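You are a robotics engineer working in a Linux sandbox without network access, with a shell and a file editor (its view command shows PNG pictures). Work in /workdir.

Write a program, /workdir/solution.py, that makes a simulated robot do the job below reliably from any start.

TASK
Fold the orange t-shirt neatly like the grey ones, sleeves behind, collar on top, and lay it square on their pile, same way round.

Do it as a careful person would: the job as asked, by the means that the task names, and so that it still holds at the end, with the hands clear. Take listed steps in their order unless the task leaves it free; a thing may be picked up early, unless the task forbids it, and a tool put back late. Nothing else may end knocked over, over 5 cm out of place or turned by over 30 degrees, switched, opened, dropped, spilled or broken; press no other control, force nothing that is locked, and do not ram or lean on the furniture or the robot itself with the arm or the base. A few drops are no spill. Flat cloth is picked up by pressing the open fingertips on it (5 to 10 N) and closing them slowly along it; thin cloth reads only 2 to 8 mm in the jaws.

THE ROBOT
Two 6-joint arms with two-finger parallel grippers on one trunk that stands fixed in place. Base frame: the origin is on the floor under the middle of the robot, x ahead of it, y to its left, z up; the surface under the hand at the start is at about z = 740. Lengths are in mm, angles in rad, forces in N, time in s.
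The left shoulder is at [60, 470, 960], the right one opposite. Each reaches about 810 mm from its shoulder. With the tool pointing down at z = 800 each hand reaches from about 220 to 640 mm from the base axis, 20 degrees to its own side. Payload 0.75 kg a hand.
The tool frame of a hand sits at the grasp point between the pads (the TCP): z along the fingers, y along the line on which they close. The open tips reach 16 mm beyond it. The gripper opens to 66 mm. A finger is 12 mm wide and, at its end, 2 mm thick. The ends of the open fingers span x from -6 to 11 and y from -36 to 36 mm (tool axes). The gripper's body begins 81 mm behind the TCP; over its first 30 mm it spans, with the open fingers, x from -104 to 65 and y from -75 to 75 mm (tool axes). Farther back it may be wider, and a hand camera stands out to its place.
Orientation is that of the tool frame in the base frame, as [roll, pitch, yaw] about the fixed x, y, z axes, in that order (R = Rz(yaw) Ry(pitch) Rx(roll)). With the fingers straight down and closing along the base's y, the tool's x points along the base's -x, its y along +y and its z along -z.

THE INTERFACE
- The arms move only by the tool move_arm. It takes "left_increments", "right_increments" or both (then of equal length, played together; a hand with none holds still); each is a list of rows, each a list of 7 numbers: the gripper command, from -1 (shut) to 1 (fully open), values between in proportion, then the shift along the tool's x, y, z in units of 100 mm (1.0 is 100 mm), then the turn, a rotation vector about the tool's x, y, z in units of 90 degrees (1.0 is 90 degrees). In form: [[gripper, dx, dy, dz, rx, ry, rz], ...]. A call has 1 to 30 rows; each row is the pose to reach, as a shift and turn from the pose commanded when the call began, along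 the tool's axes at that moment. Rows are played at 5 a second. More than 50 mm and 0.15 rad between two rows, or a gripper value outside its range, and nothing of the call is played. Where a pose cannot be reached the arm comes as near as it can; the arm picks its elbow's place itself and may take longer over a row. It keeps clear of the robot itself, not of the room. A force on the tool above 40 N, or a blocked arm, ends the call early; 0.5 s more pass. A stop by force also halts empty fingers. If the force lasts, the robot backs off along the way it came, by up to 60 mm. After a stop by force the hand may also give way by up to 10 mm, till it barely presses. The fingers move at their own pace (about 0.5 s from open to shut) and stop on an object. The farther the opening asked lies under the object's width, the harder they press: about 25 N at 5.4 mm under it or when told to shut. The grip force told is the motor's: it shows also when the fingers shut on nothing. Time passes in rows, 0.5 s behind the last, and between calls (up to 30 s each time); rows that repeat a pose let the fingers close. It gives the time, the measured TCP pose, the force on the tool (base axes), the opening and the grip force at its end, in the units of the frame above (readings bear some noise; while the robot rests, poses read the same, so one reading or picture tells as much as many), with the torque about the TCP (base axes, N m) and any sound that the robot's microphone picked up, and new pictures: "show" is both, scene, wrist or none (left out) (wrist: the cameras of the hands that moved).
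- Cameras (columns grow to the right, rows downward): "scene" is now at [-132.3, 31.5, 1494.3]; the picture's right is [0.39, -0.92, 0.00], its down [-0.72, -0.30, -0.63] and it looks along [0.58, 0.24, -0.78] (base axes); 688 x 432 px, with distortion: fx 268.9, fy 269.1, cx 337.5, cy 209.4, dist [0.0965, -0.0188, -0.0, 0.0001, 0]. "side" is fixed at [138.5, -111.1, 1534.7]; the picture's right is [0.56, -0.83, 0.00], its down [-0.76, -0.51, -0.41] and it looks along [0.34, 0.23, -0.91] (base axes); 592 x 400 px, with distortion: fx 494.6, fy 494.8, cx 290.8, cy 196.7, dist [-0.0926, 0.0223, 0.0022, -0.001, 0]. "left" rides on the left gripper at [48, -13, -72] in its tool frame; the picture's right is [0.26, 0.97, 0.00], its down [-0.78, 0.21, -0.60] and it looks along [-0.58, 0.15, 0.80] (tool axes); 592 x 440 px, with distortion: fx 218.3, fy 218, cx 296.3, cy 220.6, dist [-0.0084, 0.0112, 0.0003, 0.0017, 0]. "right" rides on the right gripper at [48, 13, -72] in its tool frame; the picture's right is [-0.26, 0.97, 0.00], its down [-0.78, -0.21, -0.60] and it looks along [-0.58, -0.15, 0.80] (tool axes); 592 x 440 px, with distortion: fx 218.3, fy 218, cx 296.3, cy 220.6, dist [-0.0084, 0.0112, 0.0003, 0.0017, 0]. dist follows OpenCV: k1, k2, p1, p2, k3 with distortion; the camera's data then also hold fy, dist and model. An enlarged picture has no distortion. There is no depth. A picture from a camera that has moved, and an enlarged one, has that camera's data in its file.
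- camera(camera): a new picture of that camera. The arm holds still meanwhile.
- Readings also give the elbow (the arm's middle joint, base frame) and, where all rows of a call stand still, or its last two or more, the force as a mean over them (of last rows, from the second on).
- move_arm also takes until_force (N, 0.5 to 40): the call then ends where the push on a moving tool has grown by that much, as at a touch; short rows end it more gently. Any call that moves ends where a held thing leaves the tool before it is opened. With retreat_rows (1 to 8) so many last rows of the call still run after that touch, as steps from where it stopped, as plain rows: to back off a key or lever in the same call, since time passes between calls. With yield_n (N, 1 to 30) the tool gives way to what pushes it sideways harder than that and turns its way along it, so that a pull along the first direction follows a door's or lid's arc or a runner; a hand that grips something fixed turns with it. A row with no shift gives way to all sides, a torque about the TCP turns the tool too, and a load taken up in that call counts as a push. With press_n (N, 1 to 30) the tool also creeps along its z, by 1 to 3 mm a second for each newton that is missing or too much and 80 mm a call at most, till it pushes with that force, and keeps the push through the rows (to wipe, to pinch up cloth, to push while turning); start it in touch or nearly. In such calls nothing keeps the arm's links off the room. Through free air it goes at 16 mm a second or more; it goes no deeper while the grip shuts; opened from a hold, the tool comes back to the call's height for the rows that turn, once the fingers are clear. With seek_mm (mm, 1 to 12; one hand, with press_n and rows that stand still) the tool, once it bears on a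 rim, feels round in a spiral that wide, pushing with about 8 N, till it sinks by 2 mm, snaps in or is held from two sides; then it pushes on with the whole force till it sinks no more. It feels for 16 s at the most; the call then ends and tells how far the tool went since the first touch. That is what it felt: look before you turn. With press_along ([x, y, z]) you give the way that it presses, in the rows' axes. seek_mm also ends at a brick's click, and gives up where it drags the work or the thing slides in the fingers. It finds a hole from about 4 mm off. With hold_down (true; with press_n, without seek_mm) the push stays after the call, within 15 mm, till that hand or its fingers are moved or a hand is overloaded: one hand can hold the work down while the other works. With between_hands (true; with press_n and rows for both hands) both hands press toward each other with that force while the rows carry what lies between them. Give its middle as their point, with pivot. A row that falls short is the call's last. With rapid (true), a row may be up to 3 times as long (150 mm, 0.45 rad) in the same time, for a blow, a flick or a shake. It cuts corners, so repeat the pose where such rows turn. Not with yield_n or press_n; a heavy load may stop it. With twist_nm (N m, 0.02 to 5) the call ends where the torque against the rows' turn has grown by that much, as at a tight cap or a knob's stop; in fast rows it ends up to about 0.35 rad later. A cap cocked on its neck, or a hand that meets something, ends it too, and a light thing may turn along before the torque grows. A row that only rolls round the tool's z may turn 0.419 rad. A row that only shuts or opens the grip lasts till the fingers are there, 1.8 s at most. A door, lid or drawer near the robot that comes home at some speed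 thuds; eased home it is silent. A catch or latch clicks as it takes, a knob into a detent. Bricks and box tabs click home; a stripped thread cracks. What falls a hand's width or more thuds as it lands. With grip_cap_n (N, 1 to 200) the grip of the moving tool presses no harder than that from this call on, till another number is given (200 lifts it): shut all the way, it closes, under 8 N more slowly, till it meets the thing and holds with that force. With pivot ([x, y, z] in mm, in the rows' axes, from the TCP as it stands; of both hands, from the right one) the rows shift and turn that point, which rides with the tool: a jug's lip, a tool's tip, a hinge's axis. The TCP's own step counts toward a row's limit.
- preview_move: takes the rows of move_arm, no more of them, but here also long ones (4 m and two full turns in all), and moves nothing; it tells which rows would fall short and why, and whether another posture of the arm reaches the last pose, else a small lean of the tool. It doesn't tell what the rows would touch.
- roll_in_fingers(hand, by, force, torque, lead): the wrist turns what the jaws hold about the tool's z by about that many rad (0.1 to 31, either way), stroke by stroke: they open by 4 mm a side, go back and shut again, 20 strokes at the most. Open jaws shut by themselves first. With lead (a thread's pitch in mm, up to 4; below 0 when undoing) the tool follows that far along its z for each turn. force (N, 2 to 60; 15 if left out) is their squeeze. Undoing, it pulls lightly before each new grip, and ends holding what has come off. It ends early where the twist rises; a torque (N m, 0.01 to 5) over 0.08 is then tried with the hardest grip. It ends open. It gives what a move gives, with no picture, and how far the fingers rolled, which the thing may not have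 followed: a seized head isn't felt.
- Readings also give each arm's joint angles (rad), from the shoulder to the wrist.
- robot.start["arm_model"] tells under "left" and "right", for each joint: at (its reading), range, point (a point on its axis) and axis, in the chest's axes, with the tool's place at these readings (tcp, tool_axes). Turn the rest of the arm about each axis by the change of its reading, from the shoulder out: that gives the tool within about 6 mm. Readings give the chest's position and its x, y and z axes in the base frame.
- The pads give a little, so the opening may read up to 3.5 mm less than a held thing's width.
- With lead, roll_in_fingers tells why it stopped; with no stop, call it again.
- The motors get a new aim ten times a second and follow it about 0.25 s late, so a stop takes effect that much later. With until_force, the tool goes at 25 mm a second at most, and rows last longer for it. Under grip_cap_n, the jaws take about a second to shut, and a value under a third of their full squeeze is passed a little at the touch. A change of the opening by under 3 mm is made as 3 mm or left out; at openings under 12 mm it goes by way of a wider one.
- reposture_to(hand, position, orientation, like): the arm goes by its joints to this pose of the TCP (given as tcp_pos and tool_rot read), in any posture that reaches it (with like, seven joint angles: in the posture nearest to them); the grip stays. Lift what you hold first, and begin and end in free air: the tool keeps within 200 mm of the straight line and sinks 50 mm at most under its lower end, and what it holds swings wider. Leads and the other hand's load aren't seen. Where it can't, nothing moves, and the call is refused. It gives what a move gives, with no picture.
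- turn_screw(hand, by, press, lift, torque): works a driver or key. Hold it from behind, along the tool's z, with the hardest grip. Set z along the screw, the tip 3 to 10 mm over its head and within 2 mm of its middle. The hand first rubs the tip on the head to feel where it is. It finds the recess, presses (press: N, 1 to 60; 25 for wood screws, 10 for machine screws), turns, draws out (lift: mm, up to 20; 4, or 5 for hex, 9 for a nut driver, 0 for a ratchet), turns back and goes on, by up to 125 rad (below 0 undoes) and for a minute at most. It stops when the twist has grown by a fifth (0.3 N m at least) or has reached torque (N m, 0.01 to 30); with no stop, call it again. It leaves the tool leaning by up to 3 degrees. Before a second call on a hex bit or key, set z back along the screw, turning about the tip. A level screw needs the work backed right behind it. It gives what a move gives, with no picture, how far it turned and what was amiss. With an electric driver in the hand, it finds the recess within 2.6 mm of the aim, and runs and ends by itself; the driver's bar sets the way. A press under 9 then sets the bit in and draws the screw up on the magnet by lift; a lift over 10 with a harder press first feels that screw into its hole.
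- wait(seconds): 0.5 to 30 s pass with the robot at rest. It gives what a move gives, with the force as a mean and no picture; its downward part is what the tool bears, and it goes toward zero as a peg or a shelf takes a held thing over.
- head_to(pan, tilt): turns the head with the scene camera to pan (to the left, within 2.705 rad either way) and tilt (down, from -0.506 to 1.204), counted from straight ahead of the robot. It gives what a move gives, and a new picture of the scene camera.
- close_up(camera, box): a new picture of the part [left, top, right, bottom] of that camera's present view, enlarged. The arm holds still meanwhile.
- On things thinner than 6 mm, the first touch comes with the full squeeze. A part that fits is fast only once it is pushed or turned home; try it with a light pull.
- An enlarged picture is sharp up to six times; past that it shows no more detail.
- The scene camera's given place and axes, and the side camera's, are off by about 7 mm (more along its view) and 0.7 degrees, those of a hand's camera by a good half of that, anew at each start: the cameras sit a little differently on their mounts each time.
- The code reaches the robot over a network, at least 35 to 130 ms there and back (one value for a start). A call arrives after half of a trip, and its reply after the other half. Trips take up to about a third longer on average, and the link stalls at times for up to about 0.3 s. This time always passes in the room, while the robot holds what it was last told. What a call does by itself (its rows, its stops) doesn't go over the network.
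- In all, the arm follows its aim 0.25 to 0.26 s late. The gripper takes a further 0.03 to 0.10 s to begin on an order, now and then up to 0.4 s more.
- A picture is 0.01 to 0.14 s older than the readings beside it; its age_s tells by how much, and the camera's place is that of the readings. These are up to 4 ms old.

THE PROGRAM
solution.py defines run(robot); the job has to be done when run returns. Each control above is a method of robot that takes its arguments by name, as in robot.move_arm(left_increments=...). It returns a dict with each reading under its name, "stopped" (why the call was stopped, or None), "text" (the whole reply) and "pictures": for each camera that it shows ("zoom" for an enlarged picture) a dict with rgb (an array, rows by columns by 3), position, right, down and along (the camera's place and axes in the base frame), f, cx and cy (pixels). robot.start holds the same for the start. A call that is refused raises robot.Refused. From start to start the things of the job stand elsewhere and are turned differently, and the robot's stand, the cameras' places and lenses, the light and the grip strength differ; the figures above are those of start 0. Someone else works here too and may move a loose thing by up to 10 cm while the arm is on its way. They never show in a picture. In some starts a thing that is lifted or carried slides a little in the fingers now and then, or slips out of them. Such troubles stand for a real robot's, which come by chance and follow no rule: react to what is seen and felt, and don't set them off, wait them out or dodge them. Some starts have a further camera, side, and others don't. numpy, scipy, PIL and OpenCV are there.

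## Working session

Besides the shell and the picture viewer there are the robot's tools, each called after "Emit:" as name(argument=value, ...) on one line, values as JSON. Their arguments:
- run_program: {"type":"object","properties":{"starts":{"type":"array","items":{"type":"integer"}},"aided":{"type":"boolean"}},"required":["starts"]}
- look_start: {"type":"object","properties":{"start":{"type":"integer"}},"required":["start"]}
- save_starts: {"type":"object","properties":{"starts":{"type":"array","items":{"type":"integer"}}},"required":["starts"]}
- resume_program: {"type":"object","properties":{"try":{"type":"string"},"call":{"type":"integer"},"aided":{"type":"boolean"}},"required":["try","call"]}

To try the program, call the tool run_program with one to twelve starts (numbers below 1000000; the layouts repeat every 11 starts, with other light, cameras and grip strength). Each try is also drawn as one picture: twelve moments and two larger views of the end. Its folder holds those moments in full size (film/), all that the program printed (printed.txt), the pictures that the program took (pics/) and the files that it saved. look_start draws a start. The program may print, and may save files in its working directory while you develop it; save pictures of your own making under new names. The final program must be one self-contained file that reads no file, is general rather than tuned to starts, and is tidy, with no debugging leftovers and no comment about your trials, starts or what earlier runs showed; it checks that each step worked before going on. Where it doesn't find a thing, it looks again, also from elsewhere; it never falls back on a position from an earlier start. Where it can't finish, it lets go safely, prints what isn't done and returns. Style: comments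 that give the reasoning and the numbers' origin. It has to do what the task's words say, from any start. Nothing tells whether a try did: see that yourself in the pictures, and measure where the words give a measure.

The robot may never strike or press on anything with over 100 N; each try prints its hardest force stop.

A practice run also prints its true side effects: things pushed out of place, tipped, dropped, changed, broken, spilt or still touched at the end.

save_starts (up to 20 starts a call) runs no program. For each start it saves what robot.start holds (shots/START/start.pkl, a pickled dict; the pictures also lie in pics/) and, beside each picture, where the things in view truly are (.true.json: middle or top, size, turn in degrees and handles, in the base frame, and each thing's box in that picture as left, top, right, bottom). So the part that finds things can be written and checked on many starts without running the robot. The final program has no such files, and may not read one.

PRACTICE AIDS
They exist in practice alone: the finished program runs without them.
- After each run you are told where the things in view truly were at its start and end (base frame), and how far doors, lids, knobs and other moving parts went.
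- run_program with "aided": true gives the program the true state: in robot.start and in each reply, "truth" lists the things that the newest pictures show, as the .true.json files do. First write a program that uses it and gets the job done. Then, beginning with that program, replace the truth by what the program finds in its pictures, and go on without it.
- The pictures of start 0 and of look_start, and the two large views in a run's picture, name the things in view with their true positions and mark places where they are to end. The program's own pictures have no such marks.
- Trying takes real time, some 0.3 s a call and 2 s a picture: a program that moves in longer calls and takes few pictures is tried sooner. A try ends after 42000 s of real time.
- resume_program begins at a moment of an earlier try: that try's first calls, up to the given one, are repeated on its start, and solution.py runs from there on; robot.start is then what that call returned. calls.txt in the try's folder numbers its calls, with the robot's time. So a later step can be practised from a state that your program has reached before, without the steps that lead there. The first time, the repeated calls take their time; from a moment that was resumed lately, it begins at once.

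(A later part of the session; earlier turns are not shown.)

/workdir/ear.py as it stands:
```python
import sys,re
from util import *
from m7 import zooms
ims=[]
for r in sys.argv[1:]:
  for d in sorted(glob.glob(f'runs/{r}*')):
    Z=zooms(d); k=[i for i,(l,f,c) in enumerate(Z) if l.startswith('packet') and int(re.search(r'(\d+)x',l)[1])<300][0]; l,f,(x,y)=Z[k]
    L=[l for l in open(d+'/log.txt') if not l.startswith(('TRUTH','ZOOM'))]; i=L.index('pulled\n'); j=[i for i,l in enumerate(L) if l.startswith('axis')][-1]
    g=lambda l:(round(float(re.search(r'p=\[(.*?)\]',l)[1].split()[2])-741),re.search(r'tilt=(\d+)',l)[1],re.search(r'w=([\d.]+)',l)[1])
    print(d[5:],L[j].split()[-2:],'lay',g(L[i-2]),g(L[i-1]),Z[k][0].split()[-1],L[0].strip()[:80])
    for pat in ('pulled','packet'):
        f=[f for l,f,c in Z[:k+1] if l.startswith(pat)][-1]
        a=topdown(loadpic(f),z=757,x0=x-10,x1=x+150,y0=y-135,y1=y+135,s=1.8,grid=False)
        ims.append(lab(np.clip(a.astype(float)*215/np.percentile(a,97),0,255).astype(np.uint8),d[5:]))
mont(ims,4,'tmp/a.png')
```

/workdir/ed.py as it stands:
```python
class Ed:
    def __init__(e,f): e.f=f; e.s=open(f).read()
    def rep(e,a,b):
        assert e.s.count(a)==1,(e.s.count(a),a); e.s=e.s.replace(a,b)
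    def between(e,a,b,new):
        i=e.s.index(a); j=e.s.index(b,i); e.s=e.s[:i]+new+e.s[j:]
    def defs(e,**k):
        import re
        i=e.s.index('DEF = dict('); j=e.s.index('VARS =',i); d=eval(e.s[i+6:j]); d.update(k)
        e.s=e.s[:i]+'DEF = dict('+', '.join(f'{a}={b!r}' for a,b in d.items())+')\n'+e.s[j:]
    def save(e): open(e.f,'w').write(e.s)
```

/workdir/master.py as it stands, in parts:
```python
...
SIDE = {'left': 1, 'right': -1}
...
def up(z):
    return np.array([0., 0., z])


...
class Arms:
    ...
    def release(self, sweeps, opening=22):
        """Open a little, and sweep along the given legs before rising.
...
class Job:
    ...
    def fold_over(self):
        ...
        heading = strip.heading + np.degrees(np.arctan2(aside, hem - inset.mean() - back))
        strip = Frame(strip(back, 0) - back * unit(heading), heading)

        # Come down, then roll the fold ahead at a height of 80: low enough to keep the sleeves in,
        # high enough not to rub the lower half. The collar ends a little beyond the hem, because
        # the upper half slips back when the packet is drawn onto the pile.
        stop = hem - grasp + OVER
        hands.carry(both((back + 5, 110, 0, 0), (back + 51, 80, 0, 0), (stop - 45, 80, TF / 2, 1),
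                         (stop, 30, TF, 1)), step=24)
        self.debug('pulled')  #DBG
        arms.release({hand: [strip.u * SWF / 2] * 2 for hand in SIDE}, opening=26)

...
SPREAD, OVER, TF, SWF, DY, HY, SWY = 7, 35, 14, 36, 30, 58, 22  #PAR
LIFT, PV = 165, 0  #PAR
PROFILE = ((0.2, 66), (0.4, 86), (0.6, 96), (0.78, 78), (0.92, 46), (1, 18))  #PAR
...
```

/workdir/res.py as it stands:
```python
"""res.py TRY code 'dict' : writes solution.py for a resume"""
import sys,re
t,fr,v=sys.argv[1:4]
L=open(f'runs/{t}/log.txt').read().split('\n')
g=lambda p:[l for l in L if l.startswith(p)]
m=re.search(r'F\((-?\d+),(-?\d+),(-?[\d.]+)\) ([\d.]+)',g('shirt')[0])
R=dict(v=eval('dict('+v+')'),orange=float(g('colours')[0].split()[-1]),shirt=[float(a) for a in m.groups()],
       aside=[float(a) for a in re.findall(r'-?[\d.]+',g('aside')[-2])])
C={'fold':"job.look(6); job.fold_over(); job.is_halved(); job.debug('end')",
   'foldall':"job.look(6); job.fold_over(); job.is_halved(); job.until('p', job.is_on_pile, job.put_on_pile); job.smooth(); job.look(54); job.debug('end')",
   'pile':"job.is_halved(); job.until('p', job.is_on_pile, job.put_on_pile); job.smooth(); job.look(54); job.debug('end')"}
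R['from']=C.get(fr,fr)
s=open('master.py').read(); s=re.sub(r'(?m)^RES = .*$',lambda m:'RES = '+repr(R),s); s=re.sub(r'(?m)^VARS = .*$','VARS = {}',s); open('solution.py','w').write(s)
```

View /workdir/tmp/a.png

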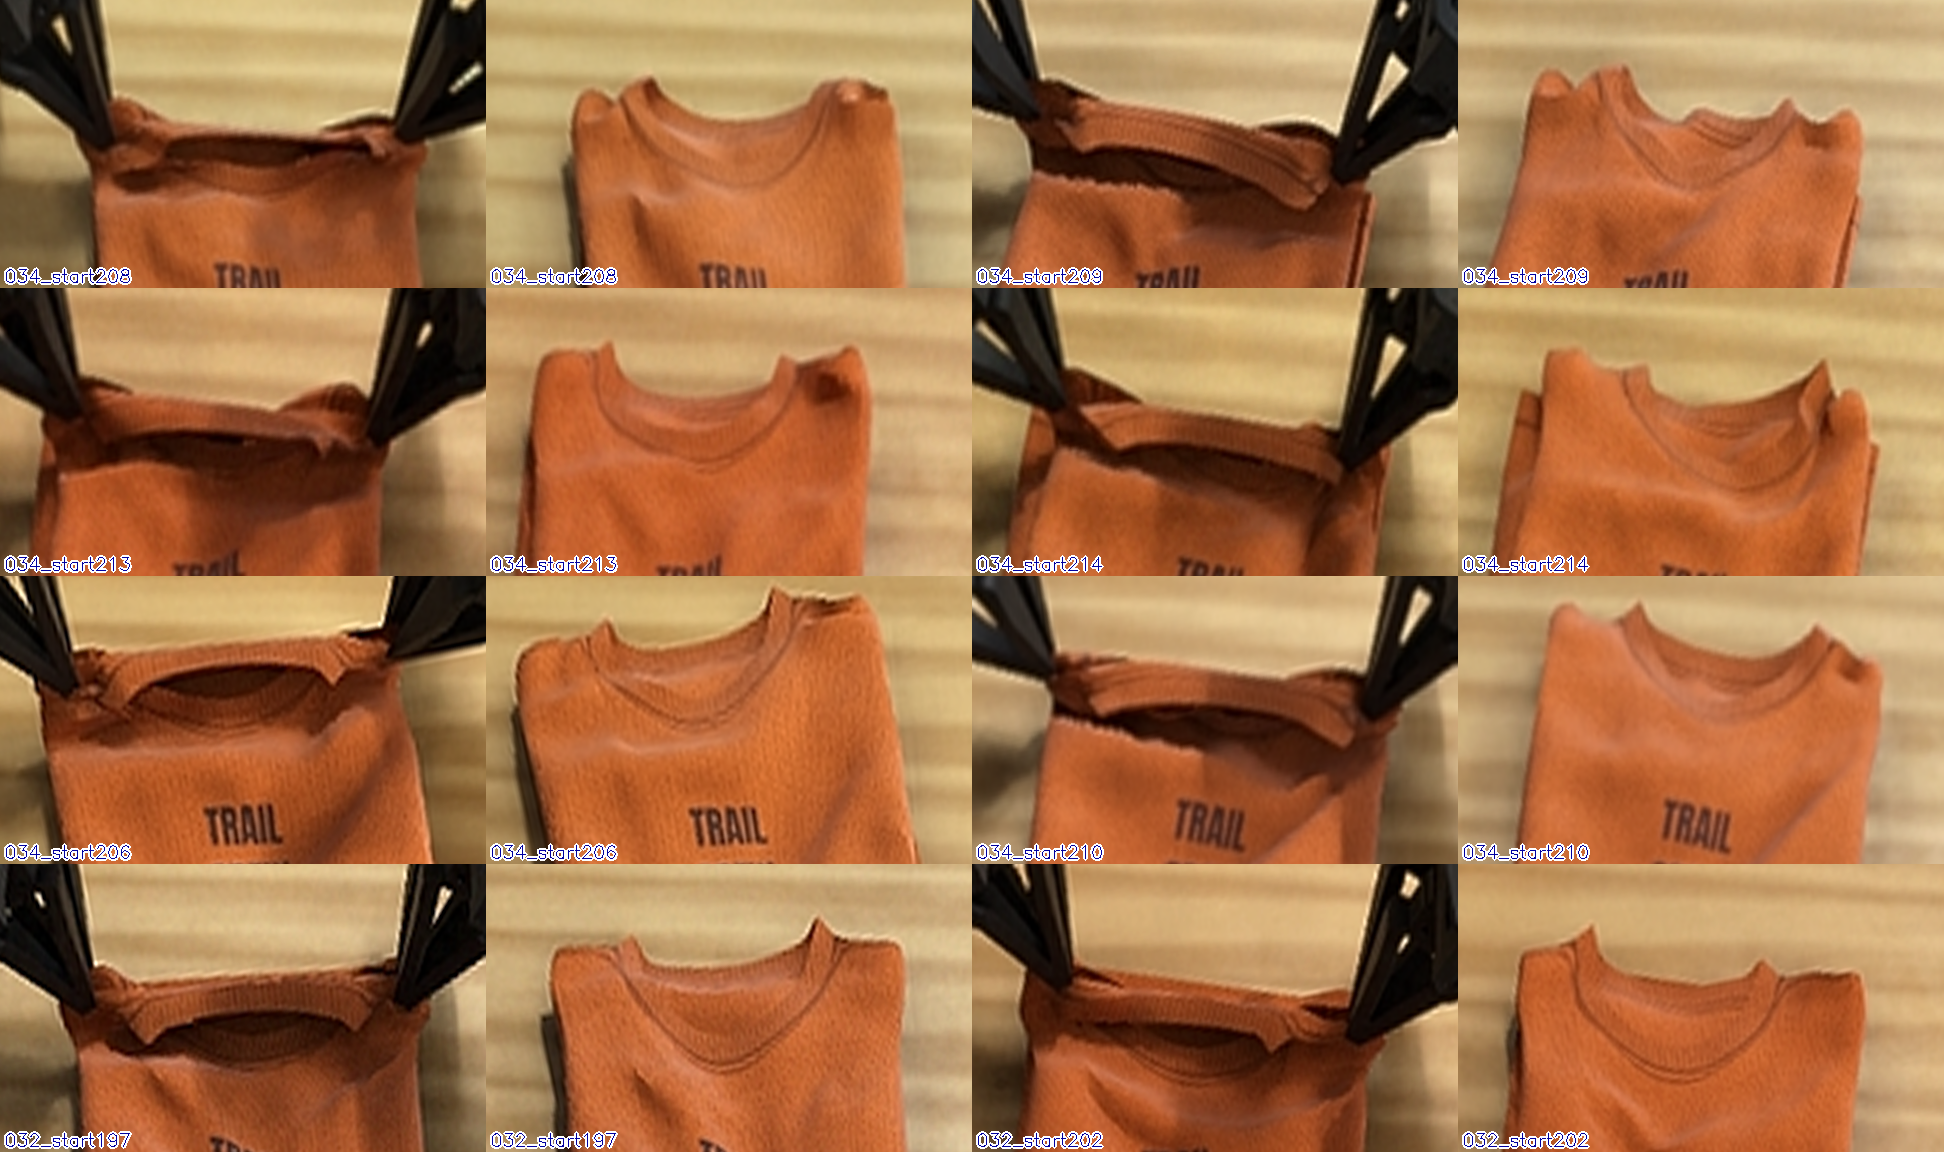

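```bash
cd /workdir; cat > e.py <<'E'
from ed import Ed
e=Ed('master.py')
e.rep("(stop, 30, TF, 1))","(stop, HL, TF, 1))")
e.rep("arms.release({hand: [strip.u * SWF / 2] * 2 for hand in SIDE}, opening=26)","arms.release({hand: [strip.u * a - up(b) for a, b in SWEEP] for hand in SIDE}, opening=26)")
e.rep("LIFT, PV = 165, 0  #PAR","LIFT, PV, HL, SWEEP = 165, 0, 30, ((18, 0), (18, 0))  #PAR")
e.save()
E
python e.py; grep -B12 "^axis" runs/034_start209/log.txt | grep -E "^park" | cut -c1-30; grep close_up runs/034_start209/calls.txt | sed -n 9,16p | tr '\n' ';'; python res.py 034_start209 fold 'SWEEP=((18,4),(20,8),(20,6))'
```

```text
29 44.7 s close_up;44 71.3 s close_up;45 71.5 s close_up;47 76.3 s close_up;61 100.7 s close_up;62 100.9 s close_up;64 105.5 s close_up;75 117.2 s close_up;
```

Emit:
resume_program(try="034_start209", call=60, aided=true)

```text
start 209: the program ran to its end; ended at 133 s after 23 calls; force stops 0; side effects: none; picture: runs/040_start209/film.png
truly, at the start (base frame, mm): orange t-shirt middle [443.0, 36.0, 742.0], its own corners (two of the hem, then the upper outer ends) [[205.0, -121.0, 742.0], [218.0, 211.0, 742.0], [568.0, 283.0, 743.0], [548.0, -221.0, 743.0]], the middle of its top edge [646.0, 28.0, 742.0], 100% lying open; folded grey t-shirt middle [369.0, 414.0, 771.0], turned -87.0 degrees; folded grey t-shirt middle [380.0, 419.0, 750.0], turned -90.0 degrees
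truly, at the end (base frame, mm): orange t-shirt middle [474.0, -30.0, 754.0], its own corners (two of the hem, then the upper outer ends) [[545.0, -15.0, 754.0], [537.0, -80.0, 753.0], [525.0, -5.0, 750.0], [492.0, -60.0, 757.0]], the middle of its top edge [574.0, -54.0, 744.0], 28% lying open; folded grey t-shirt middle [369.0, 414.0, 771.0], turned -87.0 degrees; folded grey t-shirt middle [380.0, 419.0, 750.0], turned -90.0 degrees
```

```bash
cd /workdir; python res.py 034_start209 fold 'OVER=20'
```

```text
(no output)
```

Emit:
resume_program(try="034_start209", call=60, aided=true)

```text
start 209: the program ran to its end; ended at 131 s after 21 calls; force stops 0; side effects: none; picture: runs/041_start209/film.png
truly, at the start (base frame, mm): orange t-shirt middle [443.0, 36.0, 742.0], its own corners (two of the hem, then the upper outer ends) [[205.0, -121.0, 742.0], [218.0, 211.0, 742.0], [568.0, 283.0, 743.0], [548.0, -221.0, 743.0]], the middle of its top edge [646.0, 28.0, 742.0], 100% lying open; folded grey t-shirt middle [369.0, 414.0, 771.0], turned -87.0 degrees; folded grey t-shirt middle [380.0, 419.0, 750.0], turned -90.0 degrees
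truly, at the end (base frame, mm): orange t-shirt middle [464.0, -27.0, 754.0], its own corners (two of the hem, then the upper outer ends) [[541.0, -13.0, 755.0], [535.0, -75.0, 754.0], [509.0, -23.0, 744.0], [475.0, -59.0, 757.0]], the middle of its top edge [555.0, -52.0, 752.0], 27% lying open; folded grey t-shirt middle [369.0, 414.0, 771.0], turned -87.0 degrees; folded grey t-shirt middle [380.0, 419.0, 750.0], turned -90.0 degrees
```

```bash
cd /workdir; python res.py 034_start209 fold 'HL=38,SWEEP=((18,0),(22,6),(20,6))'
```

```text
(no output)
```

Emit:
resume_program(try="034_start209", call=60, aided=true)

```text
start 209: the program ran to its end; ended at 133 s after 23 calls; force stops 0; side effects: none; picture: runs/042_start209/film.png
truly, at the start (base frame, mm): orange t-shirt middle [443.0, 36.0, 742.0], its own corners (two of the hem, then the upper outer ends) [[205.0, -121.0, 742.0], [218.0, 211.0, 742.0], [568.0, 283.0, 743.0], [548.0, -221.0, 743.0]], the middle of its top edge [646.0, 28.0, 742.0], 100% lying open; folded grey t-shirt middle [369.0, 414.0, 771.0], turned -87.0 degrees; folded grey t-shirt middle [380.0, 419.0, 750.0], turned -90.0 degrees
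truly, at the end (base frame, mm): orange t-shirt middle [477.0, -34.0, 754.0], its own corners (two of the hem, then the upper outer ends) [[547.0, -23.0, 754.0], [537.0, -80.0, 754.0], [475.0, -61.0, 754.0], [492.0, -65.0, 763.0]], the middle of its top edge [574.0, -61.0, 742.0], 27% lying open; folded grey t-shirt middle [369.0, 414.0, 771.0], turned -87.0 degrees; folded grey t-shirt middle [380.0, 419.0, 750.0], turned -90.0 degrees
```

```bash
cd /workdir; python ear.py 034_start209 040 041 042
```

```text
034_start209 ['193', '187'] lay (30, '39', '3.8') (32, '31', '4.5') 230x195 {}
040_start209 ['193', '187'] lay (32, '38', '3.6') (32, '31', '4.9') 228x196 {'SWEEP': ((18, 4), (20, 8), (20, 6))}
041_start209 ['193', '187'] lay (32, '36', '3.8') (33, '31', '4.9') 231x194 {'OVER': 20}
042_start209 ['193', '187'] lay (39, '39', '3.6') (40, '31', '4.9') 231x196 {'HL': 38, 'SWEEP': ((18, 0), (22, 6), (20, 6))}
```

View /workdir/tmp/a.png

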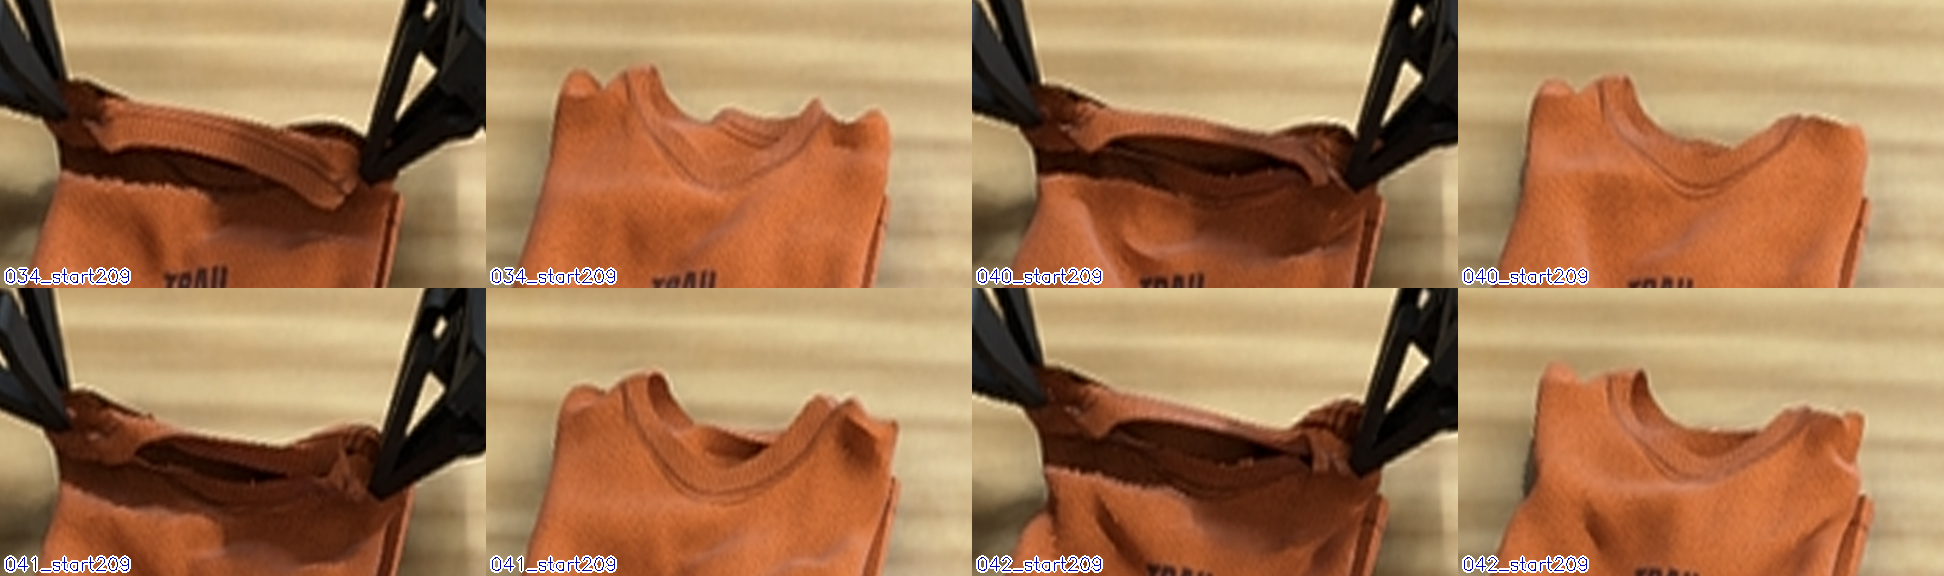

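```bash
cd /workdir; grep -n "#PAR" master.py; python res.py 034_start209 fold 'LIFT=188,SWEEP=((18,4),(20,8),(20,6))'
```

```text
1134:SPREAD, OVER, TF, SWF, DY, HY, SWY = 7, 35, 14, 36, 30, 58, 22  #PAR
1135:LIFT, PV, HL, SWEEP = 165, 0, 30, ((18, 0), (18, 0))  #PAR
1136:PROFILE = ((0.2, 66), (0.4, 86), (0.6, 96), (0.78, 78), (0.92, 46), (1, 18))  #PAR
1138:STROKES = ((-60, 0, 40, 0, 6), (-20, 0, 40, 0, 6), (-10, -37, 20, -10, 9), (-10, 37, 20, 10, 9))  #PAR
```

Emit:
resume_program(try="034_start209", call=60, aided=true)

```text
start 209: the program ran to its end; ended at 134 s after 24 calls; force stops 0; side effects: none; picture: runs/043_start209/film.png
truly, at the start (base frame, mm): orange t-shirt middle [443.0, 36.0, 742.0], its own corners (two of the hem, then the upper outer ends) [[205.0, -121.0, 742.0], [218.0, 211.0, 742.0], [568.0, 283.0, 743.0], [548.0, -221.0, 743.0]], the middle of its top edge [646.0, 28.0, 742.0], 100% lying open; folded grey t-shirt middle [369.0, 414.0, 771.0], turned -87.0 degrees; folded grey t-shirt middle [380.0, 419.0, 750.0], turned -90.0 degrees
truly, at the end (base frame, mm): orange t-shirt middle [455.0, -29.0, 753.0], its own corners (two of the hem, then the upper outer ends) [[527.0, -16.0, 754.0], [518.0, -78.0, 755.0], [443.0, -119.0, 752.0], [473.0, -53.0, 756.0]], the middle of its top edge [562.0, -55.0, 746.0], 28% lying open; folded grey t-shirt middle [369.0, 414.0, 771.0], turned -87.0 degrees; folded grey t-shirt middle [380.0, 419.0, 750.0], turned -90.0 degrees
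```

```bash
cd /workdir; python res.py 034_start209 fold 'SWEEP=((14,6),(16,11),(18,6),(20,2))'
```

```text
(no output)
```

Emit:
resume_program(try="034_start209", call=60, aided=true)

```text
start 209: the program ran to its end; ended at 137 s after 29 calls; force stops 0; side effects: none; picture: runs/044_start209/film.png
truly, at the start (base frame, mm): orange t-shirt middle [443.0, 36.0, 742.0], its own corners (two of the hem, then the upper outer ends) [[205.0, -121.0, 742.0], [218.0, 211.0, 742.0], [568.0, 283.0, 743.0], [548.0, -221.0, 743.0]], the middle of its top edge [646.0, 28.0, 742.0], 100% lying open; folded grey t-shirt middle [369.0, 414.0, 771.0], turned -87.0 degrees; folded grey t-shirt middle [380.0, 419.0, 750.0], turned -90.0 degrees
truly, at the end (base frame, mm): orange t-shirt middle [474.0, -29.0, 753.0], its own corners (two of the hem, then the upper outer ends) [[542.0, -12.0, 754.0], [537.0, -76.0, 754.0], [532.0, -2.0, 760.0], [490.0, -60.0, 759.0]], the middle of its top edge [568.0, -55.0, 742.0], 28% lying open; folded grey t-shirt middle [369.0, 414.0, 771.0], turned -87.0 degrees; folded grey t-shirt middle [380.0, 419.0, 750.0], turned -90.0 degrees
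```

```bash
cd /workdir; python ear.py 040 043 044; cp tmp/a.png tmp/b.png; python fv.py 040 043 044; grep -h "^release" runs/04[034]_*/log.txt | cut -c1-100
```

```text
040_start209 ['193', '187'] lay (32, '38', '3.6') (32, '31', '4.9') 228x196 {'SWEEP': ((18, 4), (20, 8), (20, 6))}
043_start209 ['193', '187'] lay (32, '36', '3.6') (33, '31', '4.9') 235x195 {'LIFT': 188, 'SWEEP': ((18, 4), (20, 8), (20, 6))}
044_start209 ['193', '187'] lay (32, '38', '3.6') (32, '32', '5.0') 226x195 {'SWEEP': ((14, 6), (16, 11), (18, 6), (20, 2))}
040_start209 l: 53,  28, -44  26, -34, -70 | p: 58,  28  66, -37  36,  33  18, -29 n 96, -3 228x196
043_start209 l: 65, -74, -93  26, -36, -64 | p: 60,  28  69, -34   9, -95  19, -23 n105,  0 235x195
044_start209 l: 54,  28, -36  34, -37, -64 | p: 56,  30  66, -33  44,  37  17, -29 n 91, -5 226x195
release    t=126.3 l p=[603.   33.9 762.5] e=[ -15.6  -42.7 -136.1] tilt=51 F=[ 1.4 -0.9  2.2] w=25.
release    t=126.3 r p=[ 575.1 -132.8  756.3] e=[  -9.1   39.3 -147.7] tilt=32 F=[-10.7  -5.4   1.7]
release    t=127.0 l p=[604.9  32.9 763.2] e=[ -13.7  -43.7 -135.4] tilt=52 F=[0.3 0.6 2.6] w=25.6 f
release    t=127.0 r p=[ 575.5 -132.7  756.6] e=[  -8.8   39.4 -147.3] tilt=32 F=[-11.8  -4.4   1.9]
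release    t=128.6 l p=[618.5  80.6 874.2] e=[ -0.2   4.  -24.5] tilt=54 F=[11.5 -4.6 -3.3] w=25.6 f
release    t=128.6 r p=[ 582.1 -174.   883. ] e=[ -2.1  -1.9 -20.9] tilt=32 F=[ 2.   0.9 -3.7] w=25.
release    t=127.6 l p=[589.3  34.4 761.3] e=[ -17.   -41.1 -139.2] tilt=47 F=[-1.8  1.1  3.2] w=25.
release    t=127.6 r p=[ 556.9 -128.9  756.1] e=[  -9.1   39.5 -147.9] tilt=32 F=[-10.3  -4.9   1.5]
release    t=128.4 l p=[592.5  34.2 761.7] e=[ -13.8  -41.4 -138.8] tilt=48 F=[ 0.2 -0.8  3.3] w=25.
release    t=128.4 r p=[ 557.  -128.9  756. ] e=[  -9.    39.5 -148. ] tilt=32 F=[-9.8 -4.4  1.8] w=
release    t=129.9 l p=[605.1  79.8 874.1] e=[ -1.2   4.2 -26.4] tilt=48 F=[10.2 -3.8 -2.5] w=25.6 f
release    t=129.9 r p=[ 563.6 -170.4  884.5] e=[ -2.4  -1.9 -19.4] tilt=31 F=[ 1.8  0.5 -2.2] w=25.
release    t=126.2 l p=[587.7  37.2 759.6] e=[ -41.2  -36.8 -132.1] tilt=46 F=[-0.9  0.4  2.4] w=25.
release    t=126.2 r p=[ 557.6 -130.3  754.2] e=[ -38.    43.9 -142.7] tilt=32 F=[-10.5  -4.1   2.1]
release    t=127.0 l p=[595.   36.7 755.1] e=[ -34.   -37.3 -136.5] tilt=49 F=[ 1.5 -0.7  1.2] w=25.
release    t=127.0 r p=[ 567.1 -131.9  751.4] e=[ -28.5   42.4 -145.5] tilt=32 F=[-10.8  -5.1   1.6]
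release    t=127.8 l p=[598.4  36.  753.4] e=[ -30.5  -38.  -138.2] tilt=50 F=[ 2.  -1.9  1.9] w=25.
release    t=127.8 r p=[ 571.7 -132.1  751.1] e=[ -23.9   42.2 -145.8] tilt=32 F=[-11.5  -4.7   2.7]
release    t=128.6 l p=[600.6  35.9 751.4] e=[ -28.4  -38.2 -140.2] tilt=52 F=[ 2.7 -1.2  0.9] w=25.
release    t=128.6 r p=[ 576.3 -133.7  749.7] e=[ -19.3   40.5 -147.2] tilt=32 F=[-10.7  -4.4   1.6]
release    t=129.4 l p=[604.5  35.6 750.5] e=[ -24.5  -38.4 -141.1] tilt=54 F=[ 2.4 -1.6  1.2] w=25.
release    t=129.4 r p=[ 582.1 -134.6  748.9] e=[ -13.5   39.6 -148. ] tilt=32 F=[-2.  -0.7  1.6] w=
release    t=130.2 l p=[606.1  35.1 749.9] e=[ -22.9  -39.  -141.8] tilt=55 F=[ 2.5 -1.1  0.9] w=25.
release    t=130.2 r p=[ 583.2 -134.2  749.2] e=[ -12.4   40.  -147.7] tilt=32 F=[-12.   -5.6   2.2]
release    t=131.0 l p=[608.2  34.7 752.1] e=[ -20.8  -39.3 -139.5] tilt=55 F=[1.6 0.  2.2] w=25.6 f
release    t=131.0 r p=[ 586.3 -135.8  748.7] e=[  -9.3   38.5 -148.2] tilt=32 F=[-12.5  -5.2   2.9]
release    t=131.7 l p=[608.6  34.6 751. ] e=[ -20.4  -39.4 -140.6] tilt=56 F=[ 2.4 -0.8  1.1] w=25.
release    t=131.7 r p=[ 586.5 -135.8  748.7] e=[  -9.1   38.5 -148.2] tilt=32 F=[-11.4  -4.6   3. ]
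release    t=133.3 l p=[631.2  75.4 871.7] e=[  2.2   1.4 -20. ] tilt=59 F=[10.8 -4.1 -4. ] w=25.6 f
release    t=133.3 r p=[ 590.5 -172.6  877.1] e=[ -5.1   1.6 -19.9] tilt=33 F=[ 0.7  0.8 -3.4] w=26.
```

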